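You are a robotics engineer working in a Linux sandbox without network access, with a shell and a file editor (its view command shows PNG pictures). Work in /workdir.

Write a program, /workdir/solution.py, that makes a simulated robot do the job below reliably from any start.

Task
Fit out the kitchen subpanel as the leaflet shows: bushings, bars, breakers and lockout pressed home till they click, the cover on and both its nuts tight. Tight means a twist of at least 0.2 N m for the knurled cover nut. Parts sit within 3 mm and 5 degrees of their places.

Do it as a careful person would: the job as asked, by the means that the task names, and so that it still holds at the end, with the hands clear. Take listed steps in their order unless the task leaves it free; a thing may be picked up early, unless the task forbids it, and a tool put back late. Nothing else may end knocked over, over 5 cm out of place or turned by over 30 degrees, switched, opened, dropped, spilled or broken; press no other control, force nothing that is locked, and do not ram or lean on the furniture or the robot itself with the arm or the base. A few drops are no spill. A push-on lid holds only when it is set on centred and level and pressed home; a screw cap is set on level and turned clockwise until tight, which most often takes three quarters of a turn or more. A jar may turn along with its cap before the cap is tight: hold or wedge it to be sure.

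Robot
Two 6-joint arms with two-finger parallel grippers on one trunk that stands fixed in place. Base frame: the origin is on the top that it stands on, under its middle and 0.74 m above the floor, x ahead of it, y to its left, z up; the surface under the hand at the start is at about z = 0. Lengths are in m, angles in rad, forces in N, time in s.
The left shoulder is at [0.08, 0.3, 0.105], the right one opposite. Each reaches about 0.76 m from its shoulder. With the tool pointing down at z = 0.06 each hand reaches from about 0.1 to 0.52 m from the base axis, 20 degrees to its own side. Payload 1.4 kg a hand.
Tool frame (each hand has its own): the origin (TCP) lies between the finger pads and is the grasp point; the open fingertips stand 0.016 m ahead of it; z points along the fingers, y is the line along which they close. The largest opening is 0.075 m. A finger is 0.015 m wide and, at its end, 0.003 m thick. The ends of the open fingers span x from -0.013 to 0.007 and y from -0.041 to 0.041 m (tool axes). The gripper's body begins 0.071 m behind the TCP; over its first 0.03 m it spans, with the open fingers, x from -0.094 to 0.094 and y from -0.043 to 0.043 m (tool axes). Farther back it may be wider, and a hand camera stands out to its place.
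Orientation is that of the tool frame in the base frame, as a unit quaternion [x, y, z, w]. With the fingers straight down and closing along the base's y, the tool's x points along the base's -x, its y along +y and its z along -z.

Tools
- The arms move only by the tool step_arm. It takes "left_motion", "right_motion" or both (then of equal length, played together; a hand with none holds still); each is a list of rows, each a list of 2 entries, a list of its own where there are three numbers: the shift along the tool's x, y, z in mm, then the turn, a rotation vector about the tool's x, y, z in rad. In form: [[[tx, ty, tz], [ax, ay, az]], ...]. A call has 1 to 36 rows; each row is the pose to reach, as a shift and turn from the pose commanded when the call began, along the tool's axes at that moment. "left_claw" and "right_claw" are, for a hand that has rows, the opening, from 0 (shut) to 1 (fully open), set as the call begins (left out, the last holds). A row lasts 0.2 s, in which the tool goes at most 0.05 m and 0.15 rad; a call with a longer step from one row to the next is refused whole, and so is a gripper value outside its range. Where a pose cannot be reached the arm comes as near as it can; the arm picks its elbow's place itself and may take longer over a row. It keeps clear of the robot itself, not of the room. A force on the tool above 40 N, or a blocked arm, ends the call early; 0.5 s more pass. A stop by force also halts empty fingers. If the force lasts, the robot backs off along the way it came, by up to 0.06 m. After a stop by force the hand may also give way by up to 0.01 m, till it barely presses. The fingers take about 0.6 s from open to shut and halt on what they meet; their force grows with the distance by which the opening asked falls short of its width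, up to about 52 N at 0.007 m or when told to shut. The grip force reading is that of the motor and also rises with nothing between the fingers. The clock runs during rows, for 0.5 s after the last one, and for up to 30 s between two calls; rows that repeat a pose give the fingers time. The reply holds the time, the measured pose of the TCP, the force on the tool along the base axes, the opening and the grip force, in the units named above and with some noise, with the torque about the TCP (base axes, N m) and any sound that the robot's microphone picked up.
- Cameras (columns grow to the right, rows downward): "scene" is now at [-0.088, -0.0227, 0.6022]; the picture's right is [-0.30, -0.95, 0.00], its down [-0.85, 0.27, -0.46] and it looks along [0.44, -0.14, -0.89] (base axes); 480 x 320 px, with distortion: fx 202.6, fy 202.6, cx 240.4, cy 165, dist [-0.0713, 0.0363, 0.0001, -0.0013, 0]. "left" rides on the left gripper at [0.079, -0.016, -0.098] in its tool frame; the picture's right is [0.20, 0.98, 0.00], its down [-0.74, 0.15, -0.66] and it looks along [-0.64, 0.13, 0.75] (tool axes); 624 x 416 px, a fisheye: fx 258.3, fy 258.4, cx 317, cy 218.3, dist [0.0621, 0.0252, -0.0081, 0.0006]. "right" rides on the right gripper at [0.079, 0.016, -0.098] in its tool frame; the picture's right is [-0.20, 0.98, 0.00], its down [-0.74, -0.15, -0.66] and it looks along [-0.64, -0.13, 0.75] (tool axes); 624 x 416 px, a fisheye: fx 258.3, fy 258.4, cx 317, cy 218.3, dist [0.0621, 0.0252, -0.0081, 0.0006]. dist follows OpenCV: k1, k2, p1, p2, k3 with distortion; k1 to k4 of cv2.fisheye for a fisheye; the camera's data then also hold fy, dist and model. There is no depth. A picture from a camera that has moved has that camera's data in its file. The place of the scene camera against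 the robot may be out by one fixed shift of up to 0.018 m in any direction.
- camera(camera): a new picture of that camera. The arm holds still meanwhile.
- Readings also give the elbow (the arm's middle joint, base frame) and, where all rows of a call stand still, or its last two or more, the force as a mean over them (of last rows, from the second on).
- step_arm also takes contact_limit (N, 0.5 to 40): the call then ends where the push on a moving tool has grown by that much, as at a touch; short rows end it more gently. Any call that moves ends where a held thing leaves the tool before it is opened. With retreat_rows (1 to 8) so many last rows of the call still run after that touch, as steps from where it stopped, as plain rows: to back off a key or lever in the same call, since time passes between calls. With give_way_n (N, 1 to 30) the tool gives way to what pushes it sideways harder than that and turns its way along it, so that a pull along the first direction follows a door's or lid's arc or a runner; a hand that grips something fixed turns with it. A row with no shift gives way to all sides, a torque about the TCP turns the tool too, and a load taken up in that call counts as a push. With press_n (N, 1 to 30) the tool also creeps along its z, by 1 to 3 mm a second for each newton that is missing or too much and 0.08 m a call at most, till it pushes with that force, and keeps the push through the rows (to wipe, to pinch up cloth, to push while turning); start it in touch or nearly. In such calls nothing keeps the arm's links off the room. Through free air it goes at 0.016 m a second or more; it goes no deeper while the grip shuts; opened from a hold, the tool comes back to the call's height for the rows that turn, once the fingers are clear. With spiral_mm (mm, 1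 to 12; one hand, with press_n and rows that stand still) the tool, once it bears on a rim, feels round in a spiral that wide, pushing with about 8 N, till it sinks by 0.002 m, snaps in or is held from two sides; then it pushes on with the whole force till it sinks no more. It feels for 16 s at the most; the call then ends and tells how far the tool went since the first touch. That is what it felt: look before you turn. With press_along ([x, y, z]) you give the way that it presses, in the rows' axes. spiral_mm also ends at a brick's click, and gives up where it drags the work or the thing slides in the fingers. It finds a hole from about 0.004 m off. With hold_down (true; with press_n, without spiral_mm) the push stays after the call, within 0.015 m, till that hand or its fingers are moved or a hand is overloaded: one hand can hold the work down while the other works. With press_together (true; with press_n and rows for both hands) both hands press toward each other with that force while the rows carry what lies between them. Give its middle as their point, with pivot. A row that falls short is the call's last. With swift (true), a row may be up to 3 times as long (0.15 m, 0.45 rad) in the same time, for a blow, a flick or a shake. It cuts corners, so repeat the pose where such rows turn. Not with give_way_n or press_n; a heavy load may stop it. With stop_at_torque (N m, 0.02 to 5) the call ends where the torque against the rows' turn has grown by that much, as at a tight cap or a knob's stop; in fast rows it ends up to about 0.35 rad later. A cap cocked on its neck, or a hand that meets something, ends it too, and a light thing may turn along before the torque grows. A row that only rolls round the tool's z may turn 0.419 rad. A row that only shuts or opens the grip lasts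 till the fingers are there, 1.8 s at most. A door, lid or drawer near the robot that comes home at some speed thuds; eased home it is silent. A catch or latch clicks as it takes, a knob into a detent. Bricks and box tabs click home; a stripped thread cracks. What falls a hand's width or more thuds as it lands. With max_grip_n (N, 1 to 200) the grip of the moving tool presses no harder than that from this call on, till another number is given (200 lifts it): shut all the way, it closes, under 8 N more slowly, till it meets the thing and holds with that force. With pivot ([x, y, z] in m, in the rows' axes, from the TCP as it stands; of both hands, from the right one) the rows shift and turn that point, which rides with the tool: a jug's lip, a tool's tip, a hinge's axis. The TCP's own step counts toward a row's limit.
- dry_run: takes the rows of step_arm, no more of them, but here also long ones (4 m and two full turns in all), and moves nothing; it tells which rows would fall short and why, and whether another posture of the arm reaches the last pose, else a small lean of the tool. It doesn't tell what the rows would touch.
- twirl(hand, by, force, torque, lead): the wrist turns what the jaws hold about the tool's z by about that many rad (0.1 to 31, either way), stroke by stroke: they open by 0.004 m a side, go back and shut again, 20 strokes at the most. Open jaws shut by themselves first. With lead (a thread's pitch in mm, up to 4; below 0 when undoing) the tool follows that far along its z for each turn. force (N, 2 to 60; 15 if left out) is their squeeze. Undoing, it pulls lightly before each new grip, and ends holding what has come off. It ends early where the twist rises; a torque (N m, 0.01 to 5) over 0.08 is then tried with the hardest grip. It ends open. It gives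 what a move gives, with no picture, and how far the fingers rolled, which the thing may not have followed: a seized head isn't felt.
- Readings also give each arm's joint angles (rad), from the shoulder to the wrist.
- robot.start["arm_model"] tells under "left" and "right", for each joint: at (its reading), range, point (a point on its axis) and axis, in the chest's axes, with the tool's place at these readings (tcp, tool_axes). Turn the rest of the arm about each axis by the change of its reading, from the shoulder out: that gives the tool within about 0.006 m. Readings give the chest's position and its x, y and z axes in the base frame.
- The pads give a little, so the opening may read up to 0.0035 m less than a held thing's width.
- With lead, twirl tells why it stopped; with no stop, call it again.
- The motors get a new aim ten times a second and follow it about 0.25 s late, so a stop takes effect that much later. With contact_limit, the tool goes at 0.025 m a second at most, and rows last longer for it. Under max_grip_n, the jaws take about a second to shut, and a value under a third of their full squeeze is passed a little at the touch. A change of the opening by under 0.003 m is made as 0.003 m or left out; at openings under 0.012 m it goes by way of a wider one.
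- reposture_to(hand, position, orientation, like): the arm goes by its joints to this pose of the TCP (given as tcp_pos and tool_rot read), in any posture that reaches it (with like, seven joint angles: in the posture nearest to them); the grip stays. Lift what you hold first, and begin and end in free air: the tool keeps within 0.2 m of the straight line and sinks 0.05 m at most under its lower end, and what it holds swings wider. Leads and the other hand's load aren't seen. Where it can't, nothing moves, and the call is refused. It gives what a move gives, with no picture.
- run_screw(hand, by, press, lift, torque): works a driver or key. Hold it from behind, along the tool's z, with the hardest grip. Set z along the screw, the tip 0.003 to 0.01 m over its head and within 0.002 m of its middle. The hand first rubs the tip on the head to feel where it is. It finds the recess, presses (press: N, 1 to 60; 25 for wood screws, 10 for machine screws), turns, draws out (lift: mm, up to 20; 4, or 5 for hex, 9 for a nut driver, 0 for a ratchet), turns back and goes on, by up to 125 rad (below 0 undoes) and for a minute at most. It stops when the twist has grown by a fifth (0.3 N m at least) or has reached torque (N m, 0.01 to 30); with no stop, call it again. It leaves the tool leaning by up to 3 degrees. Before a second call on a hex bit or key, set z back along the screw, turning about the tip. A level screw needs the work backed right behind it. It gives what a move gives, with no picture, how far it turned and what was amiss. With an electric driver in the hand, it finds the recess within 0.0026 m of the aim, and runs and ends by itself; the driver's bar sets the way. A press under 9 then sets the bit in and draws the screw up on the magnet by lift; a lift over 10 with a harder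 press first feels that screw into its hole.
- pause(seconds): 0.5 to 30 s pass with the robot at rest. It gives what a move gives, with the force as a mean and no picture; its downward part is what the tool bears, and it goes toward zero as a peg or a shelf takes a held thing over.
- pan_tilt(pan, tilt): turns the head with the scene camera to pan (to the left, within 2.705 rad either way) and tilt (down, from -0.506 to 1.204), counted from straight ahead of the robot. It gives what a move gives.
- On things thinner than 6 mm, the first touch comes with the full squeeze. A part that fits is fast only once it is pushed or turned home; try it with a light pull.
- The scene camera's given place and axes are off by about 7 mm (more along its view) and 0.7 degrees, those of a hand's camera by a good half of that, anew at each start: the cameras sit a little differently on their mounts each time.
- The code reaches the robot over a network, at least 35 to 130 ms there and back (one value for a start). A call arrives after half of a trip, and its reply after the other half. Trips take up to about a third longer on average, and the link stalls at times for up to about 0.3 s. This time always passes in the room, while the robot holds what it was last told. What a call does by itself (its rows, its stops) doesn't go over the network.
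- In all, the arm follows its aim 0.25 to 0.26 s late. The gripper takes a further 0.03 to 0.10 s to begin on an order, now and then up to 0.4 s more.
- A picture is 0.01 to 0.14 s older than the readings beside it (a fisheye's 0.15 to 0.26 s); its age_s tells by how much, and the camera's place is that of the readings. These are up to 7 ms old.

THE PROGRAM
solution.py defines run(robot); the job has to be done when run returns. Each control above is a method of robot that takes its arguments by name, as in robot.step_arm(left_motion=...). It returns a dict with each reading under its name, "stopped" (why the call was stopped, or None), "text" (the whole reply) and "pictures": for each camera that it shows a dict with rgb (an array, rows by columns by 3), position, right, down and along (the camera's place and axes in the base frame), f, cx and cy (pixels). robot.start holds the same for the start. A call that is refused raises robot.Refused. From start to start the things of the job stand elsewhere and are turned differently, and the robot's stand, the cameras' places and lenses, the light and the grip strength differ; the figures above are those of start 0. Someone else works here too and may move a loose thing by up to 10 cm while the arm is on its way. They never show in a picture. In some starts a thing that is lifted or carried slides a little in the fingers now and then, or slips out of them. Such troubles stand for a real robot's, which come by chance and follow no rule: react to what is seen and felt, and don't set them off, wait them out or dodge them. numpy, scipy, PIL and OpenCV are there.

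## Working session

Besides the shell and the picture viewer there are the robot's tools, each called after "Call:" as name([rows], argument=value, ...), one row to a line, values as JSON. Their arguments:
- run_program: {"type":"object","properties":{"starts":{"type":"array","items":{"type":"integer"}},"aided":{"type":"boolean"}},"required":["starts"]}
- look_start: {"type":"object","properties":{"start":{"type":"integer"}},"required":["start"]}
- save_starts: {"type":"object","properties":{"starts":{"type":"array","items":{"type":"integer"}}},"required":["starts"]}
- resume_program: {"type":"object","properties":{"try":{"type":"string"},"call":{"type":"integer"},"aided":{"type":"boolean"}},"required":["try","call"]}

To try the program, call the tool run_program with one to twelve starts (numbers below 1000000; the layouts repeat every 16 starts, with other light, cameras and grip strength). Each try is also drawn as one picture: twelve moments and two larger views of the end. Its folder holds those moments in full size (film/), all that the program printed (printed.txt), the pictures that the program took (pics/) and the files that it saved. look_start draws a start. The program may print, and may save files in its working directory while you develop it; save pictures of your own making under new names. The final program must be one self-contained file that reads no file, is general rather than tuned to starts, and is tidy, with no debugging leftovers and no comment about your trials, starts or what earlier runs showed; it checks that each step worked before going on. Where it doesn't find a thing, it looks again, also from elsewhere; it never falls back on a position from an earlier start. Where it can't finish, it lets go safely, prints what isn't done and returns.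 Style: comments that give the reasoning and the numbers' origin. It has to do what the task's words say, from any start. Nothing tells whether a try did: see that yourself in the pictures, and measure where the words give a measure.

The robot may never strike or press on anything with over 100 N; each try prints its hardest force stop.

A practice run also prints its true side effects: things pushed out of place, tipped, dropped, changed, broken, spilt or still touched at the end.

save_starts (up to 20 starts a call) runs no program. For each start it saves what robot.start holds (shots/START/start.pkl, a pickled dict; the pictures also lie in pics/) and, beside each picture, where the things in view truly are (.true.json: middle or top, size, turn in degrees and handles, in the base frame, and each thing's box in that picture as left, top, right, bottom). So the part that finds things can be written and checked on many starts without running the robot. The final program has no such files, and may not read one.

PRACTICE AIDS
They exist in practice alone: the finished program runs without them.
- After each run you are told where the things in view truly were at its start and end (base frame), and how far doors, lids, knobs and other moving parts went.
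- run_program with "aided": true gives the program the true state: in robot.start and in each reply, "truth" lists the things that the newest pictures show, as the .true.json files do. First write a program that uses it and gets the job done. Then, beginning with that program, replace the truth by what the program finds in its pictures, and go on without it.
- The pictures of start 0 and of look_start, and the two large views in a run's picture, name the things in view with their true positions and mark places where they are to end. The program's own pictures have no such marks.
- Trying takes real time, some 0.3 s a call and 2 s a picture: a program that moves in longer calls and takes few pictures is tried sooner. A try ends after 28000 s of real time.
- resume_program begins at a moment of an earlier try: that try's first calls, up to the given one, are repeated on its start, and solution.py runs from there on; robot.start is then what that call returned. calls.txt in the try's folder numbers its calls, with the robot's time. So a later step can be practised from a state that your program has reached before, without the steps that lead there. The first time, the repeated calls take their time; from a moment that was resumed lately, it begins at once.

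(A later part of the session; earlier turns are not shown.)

```bash
cd /workdir && cat src/c_vision.py src/c_vision2.py
```

```text
# ----------------------------------------------------------------------------
# Seeing: a shape is laid over a picture and moved until its edges lie on the
# picture's edges.  That gives its pose against the camera to a few tenths of a
# millimetre, whatever the arm's readings are worth.
# ----------------------------------------------------------------------------

class Thing:
    """A shape at a pose in the base frame."""

    def __init__(self, kind, T, shape=None):
        self.kind, self.T, self.shape = kind, T, shape or SHAPES[kind]

    def at(self, T):
        return Thing(self.kind, T, self.shape)

    @property
    def middle(self):
        return apply(self.T, self.shape.middle)

    def distance(self, points):
        return self.shape.distance(apply(inv(self.T), points))


# share: how many of the edge points that should show were found; count: how many should show.
Fit = namedtuple("Fit", "T information share count")
Trace = namedtuple("Trace", "depth thing solid tint")


class View:
    """A picture, where its camera is believed to be, and which pixels the hand leaves free."""

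    def __init__(self, pic, place):
        self.lens, self.place = Lens(pic), place
        self.rgb = pic["rgb"].astype(np.float32)
        self.free = np.ones(self.rgb.shape[:2], np.uint8)
        if self.lens.fisheye:  # its picture is a disc as wide as the frame
            self.free = cv2.circle(0 * self.free, self.lens.c.round().astype(int), self.lens.size[0] // 2 - 6, 1, -1)

    def pixel(self, X):
        return self.lens.pixel(apply(inv(self.place), X))

    def rays(self, uv):
        return self.lens.ray(uv) @ self.place[:3, :3].T

    def hide(self, points, rim=3):
        """Marks what a convex body with these points hides."""
        hull = cv2.convexHull(self.pixel(points).round().astype(np.int32))
        cv2.fillConvexPoly(self.free, hull, 0)
        cv2.polylines(self.free, [hull], True, 0, 2 * rim)

    def inside(self, X):
        X = apply(inv(self.place), X)
        uv = self.lens.pixel(X)
        return (X[:, 2] > 0.3 * np.linalg.norm(X, axis=1)) & (uv > 2).all(1) & (uv < np.subtract(self.lens.size, 3)).all(1)

    def shows(self, X):
        ok = self.inside(X)
        u, v = self.pixel(X[ok]).round().astype(int).T
        ok[ok] = self.free[v, u] > 0
        return ok

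    def trace(self, things, uv):
        """What the pixels should show if the things stood on the bare bench."""
        rays, eye, n = self.rays(uv), self.place[:3, 3], len(uv)
        out = Trace(np.full(n, np.inf), np.full(n, -1), np.zeros(n, int), np.tile(tint(COLOURS["wood"]), (n, 1)))
        for i, thing in enumerate(things):
            to = thing.middle - eye
            near = np.flatnonzero(to @ to - np.maximum(rays @ to, 0) ** 2 < thing.shape.radius ** 2)
            if len(near):
                depth, solid, face = thing.shape.cast(apply(inv(thing.T), eye), rays[near] @ thing.T[:3, :3])
                first = depth < out.depth[near]
                near, solid = near[first], solid[first]
                out.depth[near], out.thing[near], out.solid[near] = depth[first], i, solid
                out.tint[near] = thing.shape.tint[solid] + np.outer(face[first] != 2, SHADE)
        return out

    def normals(self, X, D):
        """The pixels of edge points, the normals of their edges, and how broadside the edges are seen."""
        uv = self.pixel(X)
        along = (self.pixel(X + 1e-4 * D) - uv) / 1e-4
        broad = np.linalg.norm(along, axis=1) * np.linalg.norm(X - self.place[:3, 3], axis=1) / self.lens.f[0]
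        return uv, unit(along)[:, ::-1] * (-1, 1), broad

    def outline(self, thing, others):
        """The thing's edge points that should show as one clean step in colour:
        points, normals in the picture, the steps, and weights."""
        eye = self.place[:3, 3]
        P, D, K = thing.shape.edges(apply(inv(thing.T), eye))
        ok = self.shows(apply(thing.T, P))
        P, K, X = P[ok], K[ok], apply(thing.T, P[ok])
        uv, N, broad = self.normals(X, D[ok] @ thing.T[:3, :3].T)
        hits = self.trace([thing] + others, np.vstack([uv + s * N for s in (-0.3, 0.3, -1.6, 1.6)]))
        depth, which, solid, colour = (a.reshape(4, len(P), *a.shape[1:]) for a in hits)
        gap = depth[:2] - np.linalg.norm(X - eye, axis=1)
        own = (which[:2] == 0) & (solid[:2] == K) & (np.abs(gap) < 3 * MM)
        step = colour[1] - colour[0]
        size = np.linalg.norm(step, axis=1)
        clean = np.linalg.norm(colour[3] - colour[2] - step, axis=1) < 0.5 * size
        ok = own.any(0) & (gap.min(0) > -3 * MM) & (broad > 0.3) & (size > 0.2) & clean
        return P[ok], N[ok], step[ok], np.minimum(1, broad[ok])

    def find_edges(self, uv, N, step, reach):
        """Along each normal: how far off the expected step in colour lies, and how clear it is."""
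        s = np.arange(-reach - 1.5, reach + 1.6, 0.5)
        profile = 0
        for aside in (-1, 0, 1):
            at = (uv[:, None] + s[:, None] * N[:, None] + aside * (N[:, None, ::-1] * (1, -1))).astype(np.float32)
            profile = profile + cv2.remap(self.rgb, at, None, cv2.INTER_CUBIC, borderMode=cv2.BORDER_REPLICATE) / 3
        colour, s, i = tint(np.maximum(profile, 0)), s[2:-2], np.arange(len(uv))
        # The lens spreads an edge so that about 0.45 of a sure step lies within two pixels.
        rise = np.einsum("nsc,nc->ns", colour[:, 4:] - colour[:, :-4], step / (0.45 * (step ** 2).sum(1))[:, None])
        peak = np.pad((rise[:, 1:-1] >= rise[:, :-2]) & (rise[:, 1:-1] > rise[:, 2:]), ((0, 0), (1, 1)))
        score = peak * np.clip(rise, 0, 1) * np.exp(-0.5 * (s / reach) ** 2)
        j = score.argmax(1)
        # In logs the peak leans to the dark side, so the edge is placed by the plain values.
        across = profile[i, np.minimum(j + 5, len(s) + 3)] - profile[i, np.maximum(j - 1, 0)]
        plain = np.einsum("nsc,nc->ns", profile[:, 4:] - profile[:, :-4], across)
        mass = np.maximum(plain - 0.5 * plain[i, j, None], 0) * (np.abs(s - s[j, None]) <= 1.6)
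        found = (score[i, j] > 0.12) & (mass.sum(1) > 0)
        return (mass * s).sum(1) / (mass.sum(1) + 1e-9), found * np.clip(rise[i, j], 0, 1)

    def adjust(self, T, spread, outline, reaches):
        """Moves the pose T, known to within `spread` (a twist of sigmas), onto the picture's edges,
        seeking them within ever fewer pixels."""
        start, prior = T, np.diag(np.asarray(spread, float) ** -2.0)
        fit = Fit(T, np.zeros((6, 6)), 0.0, 0)
        for reach in reaches:
            P, N, step, weight = outline(T)
            if len(P) < 10:
                return Fit(T, np.zeros((6, 6)), 0.0, len(P))
            local = inv(self.place) @ T
            X = apply(local, P)
            off, clear = self.find_edges(self.lens.pixel(X), N, step, reach)
            A = np.einsum("na,nak->nk", N, self.lens.slope(X)) @ local[:3, :3]
            J, d = np.c_[A, np.cross(P, A)], np.zeros(6)
            # An edge is good to half a pixel, but neighbours err alike: count 60 points at most.
            weight = weight * clear * min(1, 60 / len(P)) / 0.5 ** 2
            for scale in reach * np.array([1.0, 0.6, 0.4, 0.3, 0.3]):
                w = weight / (1 + ((off - J @ d) / scale) ** 2) ** 2
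                information = (J.T * w) @ J
                d = np.linalg.solve(information + prior, J.T @ (w * off) + prior @ twist_to(T, start))
            T = moved(T, d)
            fit = Fit(T, information, float(np.mean((np.abs(off - J @ d) < 0.9) & (clear > 0.25))), len(P))
        return fit

    def fit(self, thing, others, spread, reaches=(6, 4, 2.5, 2)):
        return self.adjust(thing.T, spread, lambda T: self.outline(thing.at(T), others), reaches)


def spread_of(shift, height, tilt, turn):
    """Sigmas of a pose, from mm and degrees."""
    return np.array([shift * MM, shift * MM, height * MM, tilt * DEG, tilt * DEG, turn * DEG])


# ----------------------------------------------------------------------------
# Finding: patches of a thing's colour give places to try; there its whole
# colouring is matched for a rough pose, which the edge fit then has to confirm.
# ----------------------------------------------------------------------------

BENCH = np.array([(0.0, -0.79), (0.78, 0.5)])  # the bench top ahead of the robot: least and greatest x, y

# For each kind: the colour that gives it away, that patch's middle and width (mm), the angle after
# which it looks the same (degrees), and how far its middle may be from where the patch seems to be.
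Mark = namedtuple("Mark", "colour middle width period span")
MARKS = dict(box=Mark("green", (-30, -52, 22), 30, 360, 30), cover=Mark("label", (-68, 0, 3), 30, 360, 24),
             bushing=Mark("orange", (0, 0, 16), 26, 0, 9), nut=Mark("brass", (0, 0, 9), 22, 0, 9),
             neutral=Mark("white", (0, 0, 10), 14, 180, 33), ground=Mark("green", (0, 0, 8), 14, 180, 33),
             lockout=Mark("red", (0, 0, 14), 20, 180, 21), main=Mark("black", (0, 0, 40), 50, 360, 30),
             yellow=Mark("yellow", (0, 0, 51), 24, 360, 21), blue=Mark("blue", (0, 0, 51), 24, 360, 21),
             white=Mark("white", (0, 0, 40), 28, 360, 30))


def grid(xs, ys):
    return np.stack(np.meshgrid(xs, ys, indexing="ij"), -1).reshape(-1, 2)


def on_bench(xy):
    return ((xy >= BENCH[0]) & (xy <= BENCH[1])).all(-1)


class Finder:
    """Looks for things in one view."""

    def __init__(self, view):
        self.view, self.maps = view, {}
        # Brightness and colour cast differ from picture to picture; the bench's wood is the standard.
        rgb = cv2.GaussianBlur(view.rgb, (0, 0), 0.7)
        spots = np.c_[grid(*np.linspace(*BENCH, 90).T), np.zeros(90 * 90)]
        u, v = view.pixel(spots[view.shows(spots)]).round().astype(int).T
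        wood = rgb[v, u][np.linalg.norm((tint(rgb[v, u]) - tint(COLOURS["wood"]))[:, 1:], axis=1) < 0.22]
        self.tint = tint(rgb * (np.divide(COLOURS["wood"], np.median(wood, axis=0)) if len(wood) > 50 else 1))

    def likeness(self, colour):
        """From 0 to 1 for each pixel: how well it passes for that material, lit or in shade."""
        if colour not in self.maps:
            shades = tint(np.outer((1.3, 1.0, 0.75, 0.55), COLOURS[colour]))
            sigma = np.r_[0.2, np.full(2, 0.05 + 0.13 * norm(shades[1, 1:]))].astype(np.float32)
            self.maps[colour] = np.exp(-0.5 * np.min([(((self.tint - s) / sigma) ** 2).sum(2) for s in shades], 0))
        return self.maps[colour]

    def evidence(self, colour, X):
        """For each point: up to 1 where it shows in that colour, down to -1 where bare wood shows, 0 if hidden."""
        if ("evidence", colour) not in self.maps:
            own = self.likeness(colour)
            wood = self.likeness("wood")
            self.maps["evidence", colour] = (own - 0.3 * (1 - own) - 0.7 * wood * (1 - own)) * self.view.free
        uv = self.view.pixel(X).astype(np.float32)
        return cv2.remap(self.maps["evidence", colour], uv, None, cv2.INTER_LINEAR, borderValue=0)

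    def patches(self, kind, others, most=6):
        """Middles of the clearest patches of the kind's colour that none of the other things explains."""
        mark, cell = MARKS[kind], 4 * MM
        xs, ys = (np.arange(a, b, cell) for a, b in BENCH.T)
        X = np.c_[grid(xs, ys), np.full(len(xs) * len(ys), mark.middle[2] * MM)]
        level = np.zeros(len(X), np.float32)
        seen = np.flatnonzero(self.view.shows(X))
        uv = self.view.pixel(X[seen])
        u, v = uv.round().astype(int).T
        level[seen] = self.likeness(mark.colour)[v, u] * (1 - 0.7 * self.likeness("wood")[v, u])
        coloured = level[seen] > 0.15
        if coloured.any():
            level[seen[coloured]] *= self.view.trace(others, uv[coloured]).thing < 0
        level = cv2.GaussianBlur(level.reshape(len(xs), len(ys)), (0, 0), 0.35 * mark.width * MM / cell).ravel()
        found = []
        while len(found) < most and level.max() > 0.17:
            found.append(X[level.argmax()])
            level[np.linalg.norm(X - found[-1], axis=1) < (mark.span + mark.width / 2) * MM] = 0
        return found

    def pattern(self, thing, others):
        """Points on the thing's visible skin and just outside its outline, in its own axes, by colour."""
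        view, eye = self.view, self.view.place[:3, 3]
        uv = view.pixel(apply(thing.T, thing.shape.edges(UP)[0]))
        cell = max(1.0, np.sqrt(np.ptp(uv, axis=0).prod() / (3000 if thing.shape.radius > 0.1 else 350)))
        us, vs = (np.arange(a - 2.5 * cell, b + 2.5 * cell, cell) for a, b in zip(uv.min(0), uv.max(0)))
        uv = grid(us, vs)
        hits, clear = view.trace([thing] + others, uv), view.trace([thing], uv).thing < 0
        skin = hits.thing == 0
        ring = clear & (hits.thing < 0) & (cv2.dilate(np.uint8(skin).reshape(len(us), -1), np.ones((5, 5))).ravel() > 0)
        depth = np.where(skin, hits.depth, norm(thing.middle - eye))
        P = apply(inv(thing.T), eye + view.rays(uv) * depth[:, None])
        colours = np.array([s.colour for s in thing.shape.solids])[hits.solid * skin]
        return {c: P[skin & (colours == c)] for c in set(colours[skin])}, P[ring]

    def match(self, thing, others, shifts, key):
        """How well the thing's colouring fits at each level shift of its pose, from -1 to 1."""
        skin, ring = self.pattern(thing, others)
        if key not in skin:
            return np.full(len(shifts), -1.0)
        total, weights = 0, 0
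        for colour, P in skin.items():  # a small patch of its own colour tells more than its size
            weight = np.sqrt(len(P)) * (2 if colour == key else 1)
            total += weight * self.evidence(colour, apply(thing.T, P[::1 + len(P) // 150]) + shifts[:, None]).mean(1)
            weights += weight
        if len(ring) == 0:
            return total / weights
        spill = self.evidence(key, apply(thing.T, ring[::1 + len(ring) // 150]) + shifts[:, None])
        return total / weights - 0.7 * np.maximum(spill, 0).mean(1)

    def poses_at(self, kind, patch, others, turns=None):
        """The likeliest upright poses, each with its match, of a thing whose mark is near that patch."""
        mark = MARKS[kind]
        steps = np.linspace(-1, 1, 11) * mark.span * MM
        shifts = np.c_[grid(steps, steps), np.zeros(len(steps) ** 2)]
        found = []
        for yaw in np.arange(-mark.period / 2, mark.period / 2 + 1e-3 * (not mark.period), 12) * DEG if turns is None else turns:
            T = flat(*(patch - rot(UP * yaw) @ mark.middle * MM)[:2], yaw)
            scores = self.match(Thing(kind, T), others, shifts, mark.colour)
            found.append((scores.max(), shifted(T, shifts[scores.argmax()])))
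        best = []
        for score, T in sorted(found, key=lambda f: -f[0]):
            if all(abs(wrap(yaw_of(T) - yaw_of(other), mark.period * DEG)) > 20 * DEG for _, other in best):
                best.append((score, T))
        return [(score, T) for score, T in best[:3] if score > best[0][0] - 0.15]

    def leaflet(self, box):
        """The leaflet stands behind the box: its pale lower margin, with wood before and beside it."""
        slant = SHAPES["leaflet"].lean
        edge = [(0, y, z) for y in np.linspace(-0.2, 0.2, 30) for z in (0.003, 0.009)]
        sides = [(0, y, z) for y in (-0.207, -0.2, 0.2, 0.207) for z in np.linspace(0.01, 0.25, 14)]
        around = [(x, y, 0) for y in np.linspace(-0.22, 0.22, 30) for x in (-0.006, -0.018)]
        around += [(0, y, z) for y in (-0.23, -0.217, 0.217, 0.23) for z in np.linspace(0.0, 0.1, 12)]
        places = apply(box.T, np.c_[grid(np.arange(0.11, 0.31, 0.005), np.arange(-0.2, 0.12, 0.006)), np.zeros(40 * 54)])
        hidden = copy.copy(self.view)
        hidden.free = self.view.free.copy()
        hidden.hide(apply(box.T, box.shape.edges(UP)[0]), 1)
        paper = (self.likeness("paper") * (self.tint[..., 0] > tint(COLOURS["wood"])[0]) - self.likeness("wood")) * hidden.free
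        best = (-np.inf, None)
        for yaw in yaw_of(box.T) + np.arange(-25, 26, 2.5) * DEG:
            inner, outer = (cv2.remap(paper, self.view.pixel(np.array(P) @ slant @ rot(UP * yaw).T + places[:, None])
                                      .astype(np.float32), None, cv2.INTER_LINEAR).mean(1) for P in (edge + sides, around))
            k = (inner - outer).argmax()
            best = max(best, (inner[k] - outer[k], flat(*places[k, :2], yaw)), key=lambda b: b[0])
        return best
```

```bash
cd /workdir && cat src/d_body.py
```

```text
# ----------------------------------------------------------------------------
# The robot's body: where an arm is for given joint angles, and what room it needs.
# ----------------------------------------------------------------------------

class Chain:
    """One arm's kinematics in closed form.  The six angles are: swing about the base, rise of the
    upper arm, bend of the elbow, bend of the wrist, sideways lean and roll of the tool."""

    def __init__(self, model, chest):
        used = [0, 1, 3, 4, 5, 6]  # the model's third joint is fixed
        point, axis = np.array(model["point"])[used] + chest, np.array(model["axis"])[used]
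        tool = pose(np.array(model["tcp"]) + chest, Rotation.from_matrix(np.array(model["tool_axes"]).T).as_matrix())
        wrist = point[5] + axis[5] * (axis[5] @ (point[4] - point[5]))  # where the last two axes meet
        self.base, self.wrist = point[0] * (1, 1, 0), apply(inv(tool), wrist)
        out = unit((wrist - self.base) * (1, 1, 0))
        in_plane = np.c_[(np.vstack([point[1:4], wrist]) - self.base) @ out, np.r_[point[1:4, 2], wrist[2]]]
        self.shoulder, self.links = in_plane[0], np.linalg.norm(np.diff(in_plane, axis=0), axis=1)
        rising = np.cross(out, UP)
        sense = np.sign((axis * [UP, rising, rising, rising, out, -tool[:3, 2]]).sum(1))
        ends = self.solve(tool) + (sense * (np.array(model["range"])[used].T - np.array(model["at"])[used]))
        self.low, self.high = ends.min(0), ends.max(0)

    def solve(self, T):
        """The angles for a tool pose.  Beyond reach the elbow's angle passes its limit."""
        x, y, z = T[:3, :3] @ self.wrist + T[:3, 3] - self.base
        swing = math.atan2(y, x)
        M = rot(-swing * UP) @ T[:3, :3] * (-1, 1, -1)
        lean, side, roll = math.atan2(-M[0, 2], M[2, 2]), -math.asin(np.clip(M[1, 2], -1, 1)), math.atan2(M[1, 0], M[1, 1])
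        a, b, c = self.links
        r, h = math.hypot(x, y) - c * math.sin(lean) - self.shoulder[0], z + c * math.cos(lean) - self.shoulder[1]
        cosine = (r * r + h * h - a * a - b * b) / (2 * a * b)
        elbow = -math.acos(max(cosine, -1)) if cosine < 1 else cosine - 1
        rise = math.atan2(h, r) - math.atan2(b * math.sin(elbow), a + b * math.cos(elbow))
        return np.array([swing, rise, elbow, lean - rise - elbow, side, roll])

    def bones(self, q):
        """The shoulder, elbow, wrist joint and wrist centre."""
        slopes = np.cumsum(q[1:4]) - (0, 0, np.pi / 2)
        r = self.shoulder[0] + np.cumsum(np.r_[0, self.links * np.cos(slopes)])
        z = self.shoulder[1] + np.cumsum(np.r_[0, self.links * np.sin(slopes)])
        return self.base + np.c_[r * math.cos(q[0]), r * math.sin(q[0]), z]

    def tool(self, q):
        R = rot(UP * q[0]) @ rot((0, -q[1:4].sum(), 0)) @ rot((q[4], 0, 0)) @ hand_down(q[5])
        return pose(self.bones(q)[3] - R @ self.wrist, R)

    def slack(self, q):
        """How far the nearest joint is from its limit.  A nearly straight elbow counts as a limit too."""
        return min((q - self.low).min(), (self.high - q).min(), -0.3 - q[2])

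    def spheres(self, q):
        """The forearm and the wrist motor, which sticks out ahead: rows of centre and radius."""
        _, elbow, joint, wrist = self.bones(q)
        lean = q[1:4].sum()
        ahead = np.array([math.cos(q[0]) * math.cos(lean), math.sin(q[0]) * math.cos(lean), math.sin(lean)])
        centres = np.vstack([np.linspace(elbow, joint, 7), wrist + np.outer((0, 0.035, 0.07), ahead)])
        return np.c_[centres, np.full(len(centres), 0.043)]


FULL_OPENING = 0.075
TIP = 16 * MM  # the fingertips stand this far ahead of the TCP

# A finger's cross-sections in tool axes (mm), measured from its outline in the hand cameras:
# z, back edge x, front edge x, and its inner and outer face counted outward from the pad.
FINGER = np.array([(15.3, -4.8, 7, 0, 2.3), (-11.0, -27.3, 7, 0, 7.1), (-50.3, -64.4, 7, 3.2, 23.4),
                   (-71.0, -85.0, 7, 3.2, 30.0)]) * MM


def finger_piece(k, spacing):
    """Points on the skin of the left-hand finger, shut, between two of its cross-sections."""
    points = []
    for z, back, front, inner, outer in np.linspace(FINGER[k], FINGER[k + 1], 2 + int((FINGER[k, 0] - FINGER[k + 1, 0]) / spacing)):
        xs, ys = np.linspace(back, front, 2 + int((front - back) / spacing)), np.linspace(inner, outer, 2 + int((outer - inner) / spacing))
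        points += [(x, y, z) for x in xs for y in ys if x in (xs[0], xs[-1]) or y in (ys[0], ys[-1])]
    return np.array(points)


FINGER_PIECES = [finger_piece(0, 4 * MM), finger_piece(1, 6 * MM), finger_piece(2, 12 * MM)]
# The slide that carries the fingers, from the figures given for the gripper's body.
SLIDE = np.array(list(itertools.product(np.linspace(-0.085, 0, 6), np.linspace(-0.06, 0.06, 7), [-0.083])))


def finger_points(opening):
    return [(piece + (0, opening / 2, 0)) * (1, side, 1) for side in (-1, 1) for piece in FINGER_PIECES]


def finger_outline(opening):
    """Points and directions round the fingers' ends, as their own camera sees them."""
    z, back, front, inner, outer = FINGER[:3].T
    loop = np.vstack([np.c_[front, outer, z][::-1], [(front[0], 0, z[0])], np.c_[back, inner, z]])
    points, directions = [], []
    for side in (-1, 1):
        corners = (loop + (0, opening / 2, 0)) * (1, side, 1)
        for a, b, n, part in zip(corners, corners[1:], (20, 14, 1, 5, 14, 10), (1, 1, 1, 1, 1, 0.6)):
            points.append(a + np.outer((np.arange(n) + 0.5) / n * part, b - a))
            directions.append(np.tile(side * unit(b - a), (n, 1)))
    return np.vstack(points), np.vstack(directions)


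def hand_spheres(opening, camera):
    """The hand in tool axes as rows of centre and radius: fingers, slide, motor, camera and its stick."""
    groups = [(np.vstack(finger_points(opening)), 0.0), (SLIDE, 0.013),
              (np.array([(-0.044, 0, z) for z in (-0.11, -0.14)]), 0.04),
              (camera[None, :3, 3] - 0.008 * camera[:3, 2], 0.021),
              (np.linspace(camera[:3, 3] - 0.03 * camera[:3, 2], (-0.03, 0, -0.13), 5), 0.012)]
    return np.vstack([np.c_[centres, np.full(len(centres), r)] for centres, r in groups])


def placed(T, spheres):
    return np.c_[apply(T, spheres[:, :3]), spheres[:, 3]]


def clearance(spheres, things, enough=0.03):
    """The least distance from the spheres to the things, up to `enough`."""
    least = enough
    for thing in things:
        local = apply(inv(thing.T), spheres[:, :3])
        near = (np.abs(local - thing.shape.middle) - thing.shape.half).max(1) - spheres[:, 3] < least
        if near.any():
            least = min(least, (thing.shape.distance(local[near]) - spheres[near, 3]).min())
    return least


class Calibration:
    """What lies between an arm's readings and where it truly is.  It is fitted to sightings of the
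    box, which is screwed to the bench, and of the arm's own fingers."""

    # Sigmas before any sighting.  The cameras' are those given; the joints' cover the stated 2 to 6 degrees.
    SPREAD = np.r_[np.full(6, 2.5 * DEG),         # each joint's offset
                   np.full(4, 1.5 * DEG),         # four joints' sag under the arm's weight
                   spread_of(20, 1, 1, 1)[:3],    # the base's shift against where the box is taken to be
                   spread_of(5, 5, 0.4, 0.4)]     # the camera's shift and turn on its mount
    UNEXPLAINED = spread_of(0.5, 0.5, 0.15, 0.15)  # what this model leaves over in one sighting

    def __init__(self, chain, camera):
        self.chain, self.given_camera = chain, camera
        self.values = np.zeros(len(self.SPREAD))
        self.sightings, self.fingers = [], None

    def _error(self, q, values):
        rise, slope, lean = np.cumsum(q[1:4])
        levers = (0, math.cos(rise) + math.cos(slope) - 1, math.cos(slope) + math.sin(lean) / 2 - 1,
                  math.sin(lean) * math.cos(q[4]), math.sin(q[4]) * math.cos(lean), 0)
        return values[:6] + np.r_[0, values[6:10], 0] * levers

    def tool(self, q, values=None):
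        """Where the tool is when the joints read q."""
        values = self.values if values is None else values
        return shifted(self.chain.tool(q + self._error(q, values)), values[10:13])

    def solve(self, T):
        """What the joints read when the tool is at T."""
        true = self.chain.solve(shifted(T, -self.values[10:13]))
        return true - self._error(true - self._error(true, self.values), self.values)

    def camera(self, values=None):
        """The camera in tool axes."""
        return moved(self.given_camera, (self.values if values is None else values)[13:])

    def note_box(self, q, view, fit):
        """Keeps one sighting: the box as the camera saw it with the joints at q."""
        seen = inv(view.place) @ fit.T
        self.sightings.append((q, seen, self._weight(seen, fit.information, self.UNEXPLAINED)))

    def note_fingers(self, view, fit):
        seen = inv(view.place) @ fit.T
        self.fingers = (seen, self._weight(seen, fit.information, self.UNEXPLAINED / 3))

    @staticmethod
    def _weight(seen, information, noise):
        """Turns a twist at the camera into errors of unit size."""
        R, p = seen[:3, :3], seen[:3, 3]
        to_camera = np.block([[R, np.cross(p, R.T).T], [np.zeros((3, 3)), R]])
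        covariance = to_camera @ np.linalg.inv(information + np.eye(6)) @ to_camera.T + np.diag(noise ** 2)
        return np.linalg.inv(np.linalg.cholesky(covariance))

    def refit(self, box):
        def errors(values):
            camera = self.camera(values)
            rows = [w @ twist_to(self.tool(q, values) @ camera, box @ inv(seen)) for q, seen, w in self.sightings[-40:]]
            rows = [row / (1 + row @ row / 20) ** 0.25 for row in rows]  # a bad sighting must not pull hard
            if self.fingers:
                rows.append(self.fingers[1] @ twist_to(camera, inv(self.fingers[0])))
            return np.concatenate(rows + [values / self.SPREAD])

        self.values = least_squares(errors, self.values, x_scale=self.SPREAD, method="lm", ftol=1e-3).x
```

```bash
cd /workdir && cat src/e_arm.py src/f_route.py
```

```text
# ----------------------------------------------------------------------------
# Moving an arm.  All poses here are true poses; the calibration turns them into readings.
# ----------------------------------------------------------------------------

class Trouble(Exception):
    """A step didn't go as planned.  The job looks again and retries."""


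def ramp(rows):
    """Fractions of a way that would take `rows` rows at full speed, begun and ended gently."""
    for n in itertools.count(1):
        steps = np.minimum(np.minimum(np.arange(n), np.arange(n)[::-1]) + 0.7, 2.5) / 2.5
        if steps.sum() >= rows:
            return np.cumsum(steps) / steps.sum()


class Arm:
    ROW_SHIFT, ROW_TURN = 0.04, 0.13  # a little under what one row may do

    def __init__(self, robot, side):
        self.robot, self.side, start = robot, side, robot.start
        self.chain = Chain(start["arm_model"][side], np.array(start["chest position"]))
        self.take(start)
        self.aim = self.reading  # the pose last commanded, from which rows are counted
        self.calibration = Calibration(self.chain, inv(self.reading) @ camera_place(start["pictures"][side]))
        self.bias = np.zeros(6)  # added to the joints' aims against their friction
        self.held = None         # the thing in the fingers, in tool axes

    def take(self, reply):
        turn = Rotation.from_quat(reply[self.side + "_tool_rot"]).as_matrix()
        self.reading = pose(reply[self.side + "_tcp_pos"], turn)
        self.q = self.chain.solve(self.reading)
        self.opening, self.force = reply[self.side + "_width"], np.array(reply[self.side + "_force"])
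        self.reply = reply

    @property
    def T(self):
        return self.calibration.tool(self.q)

    def solve(self, T):
        return self.calibration.solve(T)

    def slack(self, T):
        return self.chain.slack(self.solve(T))

    def look(self):
        pic = self.robot.camera(camera=self.side)["pictures"][self.side]
        view = self.view_of(pic)
        dev_picture(self, pic, view)  #DEV
        return view

    def view_of(self, pic):
        view = View(pic, self.T @ self.calibration.camera())
        for points in finger_points(self.opening) + [np.vstack([SLIDE + (0.01, 0, 0.018), SLIDE - (0, 0, 0.04)])]:
            view.hide(apply(self.T, points))
        return view

    def find_fingers(self, view):
        """Measures how the camera sits by the dark outline of the empty fingers."""
        P, D = finger_outline(self.opening)
        view = copy.copy(view)
        view.place = self.calibration.given_camera

        def outline(T):
            normals = view.normals(apply(T, P), D @ T[:3, :3].T)[1]
            return P, normals, np.tile((0.7, 0.0, 0.0), (len(P), 1)), np.ones(len(P))

        fits = [view.adjust(pose(np.array(shift) * MM), spread_of(6, 6, 0.4, 0.4), outline, (16, 10, 6, 4, 2, 2))
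                for shift in ((0, 0, 0), (5, 0, 0), (-5, 0, 0), (0, 5, 0), (0, -5, 0))]
        return view, max(fits, key=lambda fit: fit.share)

    def play(self, joints, opening=None, **options):
        """Runs through rows of joint angles.  Returns why it was stopped, or None."""
        if any(self.chain.slack(q) < 0 for q in joints):
            raise Trouble("the way is out of reach")
        for first in range(0, len(joints), 36):
            poses = [self.chain.tool(q) for q in joints[first:first + 36]]
            twists = [twist_to(self.aim, T) for T in poses]
            arguments = {self.side + "_motion": [[list(t[:3] / MM), list(t[3:])] for t in twists], **options}
            if opening is not None:
                arguments[self.side + "_claw"] = float(np.clip(opening / FULL_OPENING, 0, 1))
            self.take(self.robot.step_arm(**arguments))
            self.aim = poses[-1]
            dev_move(self, arguments)  #DEV
            if self.reply["stopped"] or "out of reach" in self.reply["text"]:
                self.aim, self.bias = self.reading, np.zeros(6)
                return self.reply["stopped"] or "out of reach"
        return None

    def rows_through(self, waypoints, pace=1.0):
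        """Rows from the present aim through joint angles, slowing at each."""
        rows, a = [], self.chain.solve(self.aim)
        for b in waypoints:
            poses = [self.chain.tool(q) for q in np.linspace(a, b, 7)]
            steps = np.array([twist_to(A, B) for A, B in zip(poses, poses[1:])]) * 6
            shift, turn = np.linalg.norm(steps[:, :3], axis=1).max(), np.linalg.norm(steps[:, 3:], axis=1).max()
            rows += [a + f * (b - a) for f in ramp(max(shift / self.ROW_SHIFT / pace, turn / self.ROW_TURN))]
            a = b
        return rows

    def rows_to(self, T, pace=0.4):
        """Rows along the straight line to a pose."""
        start = self.calibration.tool(self.chain.solve(self.aim) - self.bias)
        way = twist_to(start, T)
        rows = max(norm(way[:3]) / self.ROW_SHIFT / pace, norm(way[3:]) / self.ROW_TURN)
        return [self.solve(blend(start, T, f)) + self.bias for f in ramp(rows)]

    def free_move(self, rows, opening=None, rest=1):
        """A move that should touch nothing."""
        stopped = self.play(rows + rows[-1:] * rest, opening)
        if stopped:
            raise Trouble(f"the {self.side} arm was stopped: {stopped}")
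        if np.abs(self.chain.solve(self.aim) - self.q).max() > 0.025:  # more than friction leaves
            self.aim = self.reading

    def follow(self, waypoints, opening=None, pace=1.0):
        self.bias = np.zeros(6)
        self.free_move(self.rows_through(waypoints, pace), opening)

    def line(self, T, opening=None, pace=0.4, rest=1):
        self.free_move(self.rows_to(T, pace), opening, rest)

    def settle(self, T, point=(0, 0, 0), within=0.7 * MM):
        """Friction leaves the joints a few mrad short, so their aims are nudged until the given
        point of the tool stands where it should.  Height matters less than place."""
        for _ in range(4):
            off = (apply(T, point) - apply(self.T, point)) * (1, 1, 0.6)
            if norm(off) < within and norm(twist_to(self.T, T)[3:]) < 0.7 * DEG:
                break
            self.bias = np.clip(self.bias + 0.8 * (self.solve(T) - self.q), -0.02, 0.02)
            self.line(T, rest=0)

    def grip(self, opening, rows=4):
        """Opens or shuts the fingers where the hand stands."""
        return self.play([self.chain.solve(self.aim)] * rows, opening)

    def spheres(self, q, hand):
        """The whole arm at the joint angles q, given the hand's spheres in tool axes."""
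        return np.vstack([placed(self.calibration.tool(q), hand), self.chain.spheres(q)])

    def hand(self, opening=None, held=None):
        """The hand's spheres, with those of a thing in it."""
        hand = hand_spheres(self.opening if opening is None else opening, self.calibration.camera())
        if held is None:
            return hand
        points = apply(held.T, held.shape.edges(UP)[0][::2])
        return np.vstack([hand, np.c_[points, np.zeros(len(points))]])


# ----------------------------------------------------------------------------
# Ways through the air.
# ----------------------------------------------------------------------------

SLACK = 0.06         # planned postures keep this far from the joints' limits, for calibration to use up
CRUISE = 90 * MM     # above the studs and every loose part, wherever someone may have put it
MARGIN = 10 * MM     # kept from everything on the way


def lowest(spheres):
    return (spheres[:, 2] - spheres[:, 3]).min()


def lifted(arm, q, hand, height):
    """Joint angles with all of the hand above `height`: straight up while the wrist allows it,
    then by the shoulder, which lets the tool lean outward."""
    for _ in range(80):
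        missing = height - lowest(placed(arm.calibration.tool(q), hand))
        if missing < 0.5 * MM:
            break
        up = arm.solve(raised(arm.calibration.tool(q), min(missing, 0.01)))
        q = up if arm.chain.slack(up) > min(2 * SLACK, arm.chain.slack(q)) else q + (0, 0.02, 0, 0, 0, 0)
    return q


def tucked(arm, q):
    """The hand drawn in toward the arm's base, with the same swing and roll."""
    out = np.array([math.cos(q[0]), math.sin(q[0])])
    inward = arm.chain.solve(pose(np.r_[arm.chain.base[:2] + 0.2 * out, 0.16], hand_down(q[0])))
    return np.r_[q[0], inward[1:5], q[5]]


def room(arm, q, hand, things, enough=0.03):
    """How far the arm stays from the things and the bench."""
    spheres = arm.spheres(q, hand)
    return min(clearance(spheres, things, enough), lowest(spheres))


def route(arm, goal, things, hand=None):
    """Waypoints to the joint angles `goal`, as low and direct as is clear, or None."""
    hand, start = arm.hand(held=arm.held) if hand is None else hand, arm.q
    ends = [(arm.calibration.tool(q)[:3, 3], room(arm, q, hand, things) - 1.5 * MM) for q in (start, goal)]

    def clear(a, b):
        travel = np.abs(b - a) @ (0.5, 0.5, 0.4, 0.25, 0.2, 0.13)  # each joint's longest lever
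        for q in np.linspace(a, b, 2 + int(travel / 0.015)):
            here = arm.calibration.tool(q)[:3, 3]  # near an end that is itself tight, less room will do
            needed = min([MARGIN] + [least + 0.1 * norm(here - end) for end, least in ends])
            if arm.chain.slack(q) < 0.01 or room(arm, q, hand, things, needed + MM) < needed:
                return False
        return True

    def ways():
        if norm((ends[0][0] - ends[1][0])[:2]) < 0.03:
            yield [start, goal]
        for height in CRUISE + np.array([0, 0.025, 0.06, 0.11]):
            up, down = lifted(arm, start, hand, height), lifted(arm, goal, hand, height)
            middle = (up + down) / 2
            sags = lowest(placed(arm.calibration.tool(middle), hand)) < height - 0.008
            yield [start, up] + [lifted(arm, middle, hand, height)] * int(sags) + [down, goal]
            inward = [lifted(arm, tucked(arm, q), hand, height) for q in (up, down)]
            for via in (inward[:1], inward[1:], inward):
                yield [start, up] + via + [down, goal]

    for way in ways():
        way = [start] + [b for a, b in zip(way, way[1:]) if np.abs(b - a).max() > 1e-4]
        if all(clear(a, b) for a, b in zip(way, way[1:])):
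            return way[1:] or [goal]
    return None


def outward(arm, point):
    """The level direction from the arm's base to a point."""
    return unit((point - arm.chain.base)[:2])


def vantage(arm, point, yaw, distance, things, lean=0.0, side=0.0):
    """Joint angles from which the hand's camera, facing `yaw`, has the point in the free part
    of its picture, just before the fingertips; None if there are none."""
    camera, out, hand = arm.calibration.camera()[:3, 3], outward(arm, point), arm.hand(held=arm.held)
    sight = camera + distance * unit(np.array([0.03, 0, 0]) - camera)
    for more in np.arange(lean, 1.2, 0.1):
        R = hand_down(yaw, more * out + side * out[::-1] * (-1, 1))
        q = arm.solve(pose(point - R @ sight, R))
        if arm.chain.slack(q) > SLACK and lowest(arm.spheres(q, hand)) > CRUISE - 0.008 \
                and room(arm, q, hand, things) > 0.025:
            return q
    return None
```

```bash
cd /workdir && cat dev/lib.py dev/devlog.py dev/e5.py dev/build.sh dev/t3.py dev/show.py dev/tile.py
```

```text
import os,sys,pickle,json,glob,time
os.environ['OMP_NUM_THREADS']='1'; os.environ['OPENBLAS_NUM_THREADS']='1'
for _f in sorted(glob.glob('/workdir/src/*.py')): exec(compile(open(_f).read(),_f,'exec'))
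np.set_printoptions(suppress=True,linewidth=190,precision=3)
TW=np.array([1000]*3+[1/DEG]*3)
NAME={'subpanel cover':'cover','cable bushing':'bushing','white neutral bar':'neutral','green ground bar':'ground','wide main breaker':'main','yellow topped breaker':'yellow','blue topped breaker':'blue','white topped breaker':'white','knurled cover nut':'nut'}
def start(s): return pickle.load(open(f'/workdir/shots/{s}/start.pkl','rb'))
def truth(s):
    th={}
    for c in ('scene','left','right'):
        for t in json.load(open(f'/workdir/shots/{s%16}/pics/000_{c}.true.json'))['things']:
            if t['name'] in NAME: th[(NAME[t['name']],tuple(t['centre']))]=t['yaw']+90
    return [Thing(k[0],flat(k[1][0],k[1][1],v*DEG)) for k,v in th.items()]
def draw(view,things,sc=2,gamma=0.75,pts=()):
    im=cv2.resize(view.rgb[...,::-1],None,fx=sc,fy=sc,interpolation=cv2.INTER_CUBIC); im=np.clip((np.maximum(im,0)/255.)**gamma*270,0,255).astype(np.uint8)
    for t in things:
        P=view.outline(t,[o for o in things if o is not t])[0]
        for u in view.pixel(apply(t.T,P)): cv2.circle(im,tuple(((u+0.5)*sc-0.5).round().astype(int)),1 if sc>3 else 0,(255,0,255),-1)
    for u in pts: cv2.circle(im,tuple(((u+0.5)*sc-0.5).round().astype(int)),1 if sc>3 else 0,(0,255,255),-1)
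    return np.ascontiguousarray(im[::-1,::-1] if view.lens.fisheye else im)
def tile(ims,cols,out='/workdir/tmp/a.png',names=None):
    ims=[np.ascontiguousarray(i) for i in ims]
    for i,n in zip(ims,names or []): cv2.putText(i,str(n),(4,14),0,0.5,(0,255,255),1)
    h=max(i.shape[0] for i in ims); w=max(i.shape[1] for i in ims)
    ims=[cv2.copyMakeBorder(i,0,h-i.shape[0],0,w-i.shape[1],0) for i in ims]
    while len(ims)%cols: ims.append(np.zeros_like(ims[0]))
    cv2.imwrite(out,np.vstack([np.hstack(ims[i:i+cols]) for i in range(0,len(ims),cols)]))
import pickle as _pk, time as _time, os as _os
np.set_printoptions(suppress=True,linewidth=190,precision=3)
TW=np.array([1000]*3+[1/DEG]*3)
_LOG=[];_MOV=[];_N=[0];_TAG=['']; _JOB=[None]
def dev_tag(t): _TAG[0]=t
def dev_picture(arm,pic,view):
    j=_JOB[0]
    _LOG.append(dict(name=_TAG[0],pic=pic,side=arm.side,q=arm.q.copy(),w=arm.opening,cal=arm.calibration.values.copy(),place=view.place.copy(),T=arm.T,time=arm.reply.get('time'),held=arm.held and (arm.held.kind,arm.held.T.copy()),
        things=[(t.kind,t.T.copy()) for t in j.dev_things()] if j else []))
def dev_move(arm,args):
    r=arm.reply
    extra=[l for l in r['text'].split('\n') if l and not any(l.startswith(x) for x in ('left_','right_','time','chest','head'))]
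    _MOV.append(dict(tag=_TAG[0],side=arm.side,aim=arm.aim.copy(),q=arm.q.copy(),T=arm.T,bias=arm.bias.copy(),args={k:(len(v) if 'motion' in k else v) for k,v in args.items()},rep={k:v for k,v in r.items() if k not in('pictures','text')},extra=extra))
    if extra or r['stopped']: dev_print('  note',arm.side,r['stopped'],extra)
def dev_print(*a):
    with open('dev.txt','a') as f: print(f"[{_MOV[-1]['rep']['time'] if _MOV else 0:.0f}s p{len(_LOG)} m{len(_MOV)}]",*a,file=f)
def dev_save(start=None):
    _pk.dump(_LOG,open('log.pkl','wb')); _pk.dump(_MOV,open('mov.pkl','wb'))
    if start is not None: _pk.dump(start,open('start.pkl','wb'))
def run(robot):
    arms={s:Arm(robot,s) for s in ('right','left')}
    try:
        p=robot.start['pictures']['scene']; v=View(p,camera_place(p)); F=Finder(v)
        sc,T=max((c for patch in F.patches('box',[],3) for c in F.poses_at('box',patch,[],np.arange(-36,37,6)*DEG)),key=lambda c:c[0])
        T=v.fit(Thing('box',T),[],spread_of(15,2,0.7,5),(4,3,2,2)).T; box=Thing('box',flat(*T[:2,3],yaw_of(T)))
        leaf=Thing('leaflet',F.leaflet(box)[1]); things=[box,leaf]
        for side,views in (('right',[(-10,0,0,0.27,0,0),(-10,0,85,0.25,0,0),(0,0,30,0.26,0.5,0.25),(-30,-30,-45,0.22,0,0),(-50,0,10,0.18,0,-0.2)]),('left',[(0,30,-60,0.28,0,0),(0,30,-110,0.26,0,0),(0,40,-10,0.26,0,0.0),(0,0,-60,0.36,0.7,0.2)])):
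            a=arms[side]; vv,f=a.find_fingers(a.view_of(robot.start['pictures'][side])); a.calibration.note_fingers(vv,f); a.calibration.refit(box.T); dev_print(side,'fingers',f.share)
            for k,(x,y,yaw,dist,lean,sd) in enumerate(views):
                dev_tag('cal')
                q=vantage(a,apply(box.T,(x*MM,y*MM,0.02)),yaw*DEG,dist,things,lean,sd); way=route(a,q,things) if q is not None else None
                if way is None: dev_print('no way',side,k,q); continue
                a.follow(way); v=a.look(); T=box.T
                if k==0:
                    F=Finder(v); sc,T=max((c for patch in F.patches('box',[],3) for c in F.poses_at('box',patch,[],yaw_of(box.T)+np.arange(-9,10,3)*DEG)),key=lambda c:c[0])
                f=v.fit(box.at(T),[],spread_of(15,10,4,4),(16,12,8,5,3,2,2)); dev_print(side,k,round(f.share,2),f.count,twist_to(box.T,f.T)*TW)
                if f.share>0.5: a.calibration.note_box(a.q,v,f); a.calibration.refit(box.T)
            dev_print(a.calibration.values/a.calibration.SPREAD)
            for x,y,yaw,dist in ([(0.2,-0.36,-20,0.25),(0.36,-0.42,-20,0.27),(0.46,-0.52,-25,0.27),(0.33,-0.6,-45,0.27),(0.18,-0.55,-60,0.25)] if side=='right' else [(0.52,-0.02,-35,0.27),(0.6,0.08,-20,0.27),(0.48,0.14,-15,0.25),(0.29,0.17,-10,0.28)]):
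                dev_tag('survey')
                q=vantage(a,np.array([x,y,0.02]),yaw*DEG,dist,things); way=route(a,q,things) if q is not None else None
                if way is None: dev_print('no way',side,x,y,q); continue
                a.follow(way); a.look()
    finally: dev_save(robot.start)
#!/bin/bash
# build.sh [extra files...] : development build
cd /workdir; cat src/*.py dev/devlog.py "$@" > solution.py; python -m py_compile solution.py
exec(open('/workdir/dev/lib.py').read())
ims=[]
for s in range(16):
    t0=time.time()
    p=start(s)['pictures']['scene']; v=View(p,camera_place(p)); F=Finder(v); th=[]
    for kind in ('box','cover'):
        c=[(sc,T) for patch in F.patches(kind,th,3) for sc,T in F.poses_at(kind,patch,th,np.arange(-36,37,6)*DEG)]
        c.sort(key=lambda a:-a[0]); f=v.fit(Thing(kind,c[0][1]),th,spread_of(15,2,0.7,5),(4,3,2,2)); th.append(Thing(kind,f.T))
        print(s,kind,[round(float(a[0]),2) for a in c][:4],c[0][1][:2,3],f.T[:3,3],round(yaw_of(f.T)/DEG,1),round(f.share,2),f.count,end=' | ')
        if kind=='box':
            sc,T=F.leaflet(th[0]); f=v.fit(Thing('leaflet',T),th,spread_of(10,1,0.3,3),(3,2,2)); th.append(Thing('leaflet',f.T)); print('leaf',round(sc,2),(T[:2,3]-th[0].T[:2,3]),(f.T[:2,3]-th[0].T[:2,3]),round(yaw_of(f.T)/DEG,1),round(f.share,2),end=' | ')
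    print([t.T[:2,3]-th[-1].T[:2,3] for t in truth(s) if t.kind=='cover'],round(time.time()-t0,1))
    ims.append(draw(v,th,2)[:420,150:850])
tile(ims[:12],3)
import sys,cv2,numpy as np,pickle
# show.py log out cols scale crop(x0,y0,x1,y1 in upright picture) idx...
log=pickle.load(open(sys.argv[1],'rb')); out=sys.argv[2]; cols=int(sys.argv[3]); sc=float(sys.argv[4]); x0,y0,x1,y1=map(int,sys.argv[5].split(','))
ims=[]
for i in map(int,sys.argv[6:]):
    e=log[i]; im=e['pic']['rgb'][...,::-1]
    if e['pic']['model']=='fisheye': im=im[::-1,::-1]
    im=cv2.resize(im[y0:y1,x0:x1],None,fx=sc,fy=sc,interpolation=cv2.INTER_CUBIC if sc>1 else cv2.INTER_AREA)
    cv2.putText(im,f"{i} {e['name']}",(4,14),0,0.5,(0,255,255),1); ims.append(im)
h=max(i.shape[0] for i in ims); w=max(i.shape[1] for i in ims)
ims=[cv2.copyMakeBorder(i,0,h-i.shape[0],0,w-i.shape[1],0) for i in ims]
while len(ims)%cols: ims.append(np.zeros_like(ims[0]))
cv2.imwrite(out,np.vstack([np.hstack(ims[i:i+cols]) for i in range(0,len(ims),cols)]))
import sys,cv2,numpy as np
# usage: tile.py out cols scale rot files...
out,cols,sc,rot=sys.argv[1],int(sys.argv[2]),float(sys.argv[3]),int(sys.argv[4])
ims=[]
for f in sys.argv[5:]:
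    im=cv2.imread(f)
    if rot: im=im[::-1,::-1]
    im=cv2.resize(im,None,fx=sc,fy=sc,interpolation=cv2.INTER_CUBIC if sc>1 else cv2.INTER_AREA)
    cv2.putText(im,f.split('/')[-1][:-4],(4,14),0,0.5,(0,255,255),1)
    ims.append(im)
h=max(i.shape[0] for i in ims); w=max(i.shape[1] for i in ims)
ims=[cv2.copyMakeBorder(i,0,h-i.shape[0],0,w-i.shape[1],0) for i in ims]
while len(ims)%cols: ims.append(np.zeros_like(ims[0]))
cv2.imwrite(out,np.vstack([np.hstack(ims[i:i+cols]) for i in range(0,len(ims),cols)]))
```

View /workdir/start0/pics/000_scene.png

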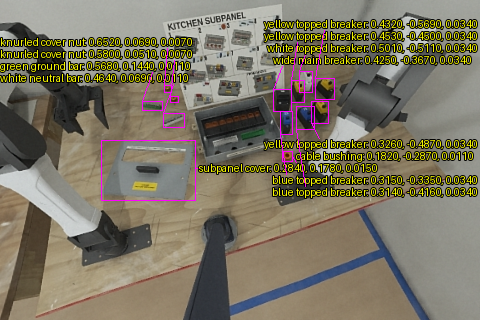

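```bash
cd /workdir && python dev/show.py runs/007_start7/log.pkl tmp/a.png 3 1 0,0,624,416 0 1 2 4 5 6 7 8 9 13 14 16; ls runs/007_start7 runs/007_start7/film; cat runs/007_start7/dev.txt | cut -c1-200; cat runs/007_start7/printed.txt | head -50
```

```text
runs/007_start7:
calls.txt
dev.txt
film
film.png
log.pkl
mov.pkl
pics
printed.txt
solution.py
start.pkl

runs/007_start7/film:
00_0s.png
01_9s.png
02_9s.png
03_16s.png
04_23s.png
05_31s.png
06_31s.png
07_38s.png
08_44s.png
09_50s.png
10_50s.png
11_50s.png
[0s p0 m0] right fingers 0.8125
[4s p0 m1]   note right None ["right joints allow a turn about the tool's z of: [1.571, -2.793]"]
[4s p1 m1] right 0 0.76 787 [ 21.374 -15.98    0.931  -0.807  -1.378  -0.345]
[9s p1 m2]   note right None ["right joints allow a turn about the tool's z of: [3.316, -0.873]"]
[9s p2 m2] right 1 0.75 756 [ 2.063 -0.681 -0.146  0.075 -0.799 -0.188]
[12s p2 m3]   note right None ["right joints allow a turn about the tool's z of: [2.793, -1.745]"]
[12s p3 m3] right 2 0.68 770 [ 0.8    1.254 -1.944  0.012  0.048 -0.113]
[16s p3 m4]   note right None ["right joints allow a turn about the tool's z of: [0.873, -3.316]"]
[16s p4 m4] right 3 0.79 897 [-1.575 -0.278 -0.712 -0.451  0.167  0.003]
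[16s p4 m4] no way right 4 None
[16s p4 m4] [ 0.135 -0.065  0.118 -0.421  0.619 -0.003 -0.202 -0.252 -0.417 -0.213 -0.606  0.472 -0.105 -0.48  -0.461 -0.397  0.456  0.57  -0.31 ]
[18s p4 m5]   note right None ["right joints allow a turn about the tool's z of: [1.92, -1.92]"]
[21s p5 m6]   note right None ["right joints allow a turn about the tool's z of: [2.094, -2.094]"]
[23s p6 m7]   note right None ["right joints allow a turn about the tool's z of: [2.094, -2.094]"]
[25s p7 m8]   note right None ["right joints allow a turn about the tool's z of: [2.094, -2.094]"]
[27s p8 m9]   note right None ["right joints allow a turn about the tool's z of: [2.094, -2.094]"]
[27s p9 m9] left fingers 0.921875
[31s p9 m10]   note left None ["left joints allow a turn about the tool's z of: [2.269, -1.92]"]
[31s p10 m10] left 0 0.68 766 [ 14.426 -35.28   15.248  -4.063  -0.455   0.52 ]
[34s p10 m11]   note left None ["left joints allow a turn about the tool's z of: [1.222, -0.524]"]
[34s p11 m11] left 1 0.68 863 [ 1.259 -0.013  0.394  0.062 -0.064  0.137]
[38s p11 m12]   note left None ["left joints allow a turn about the tool's z of: [0.524, -1.047]"]
[38s p12 m12] left 2 0.74 844 [-0.48  -1.847  1.485  0.18  -0.074  0.263]
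[41s p12 m13]   note left None ["left joints allow a turn about the tool's z of: [2.443, -1.745]"]
[41s p13 m13] left 3 0.6 378 [-12.065   4.041   5.263   0.043   0.705  -1.46 ]
[41s p13 m13] [ 0.123 -0.239 -0.298 -1.365  0.317 -0.53   0.602  0.36   0.5    1.305 -0.554  0.461 -0.61  -0.626 -1.312  1.815  0.36   0.067 -0.855]
[44s p13 m14]   note left None ["left joints allow a turn about the tool's z of: [2.094, -1.92]"]
[46s p14 m15]   note left None ["left joints allow a turn about the tool's z of: [2.269, -1.92]"]
[48s p15 m16]   note left None ["left joints allow a turn about the tool's z of: [2.269, -1.92]"]
[50s p16 m17]   note left None ["left joints allow a turn about the tool's z of: [2.793, -1.571]"]
```

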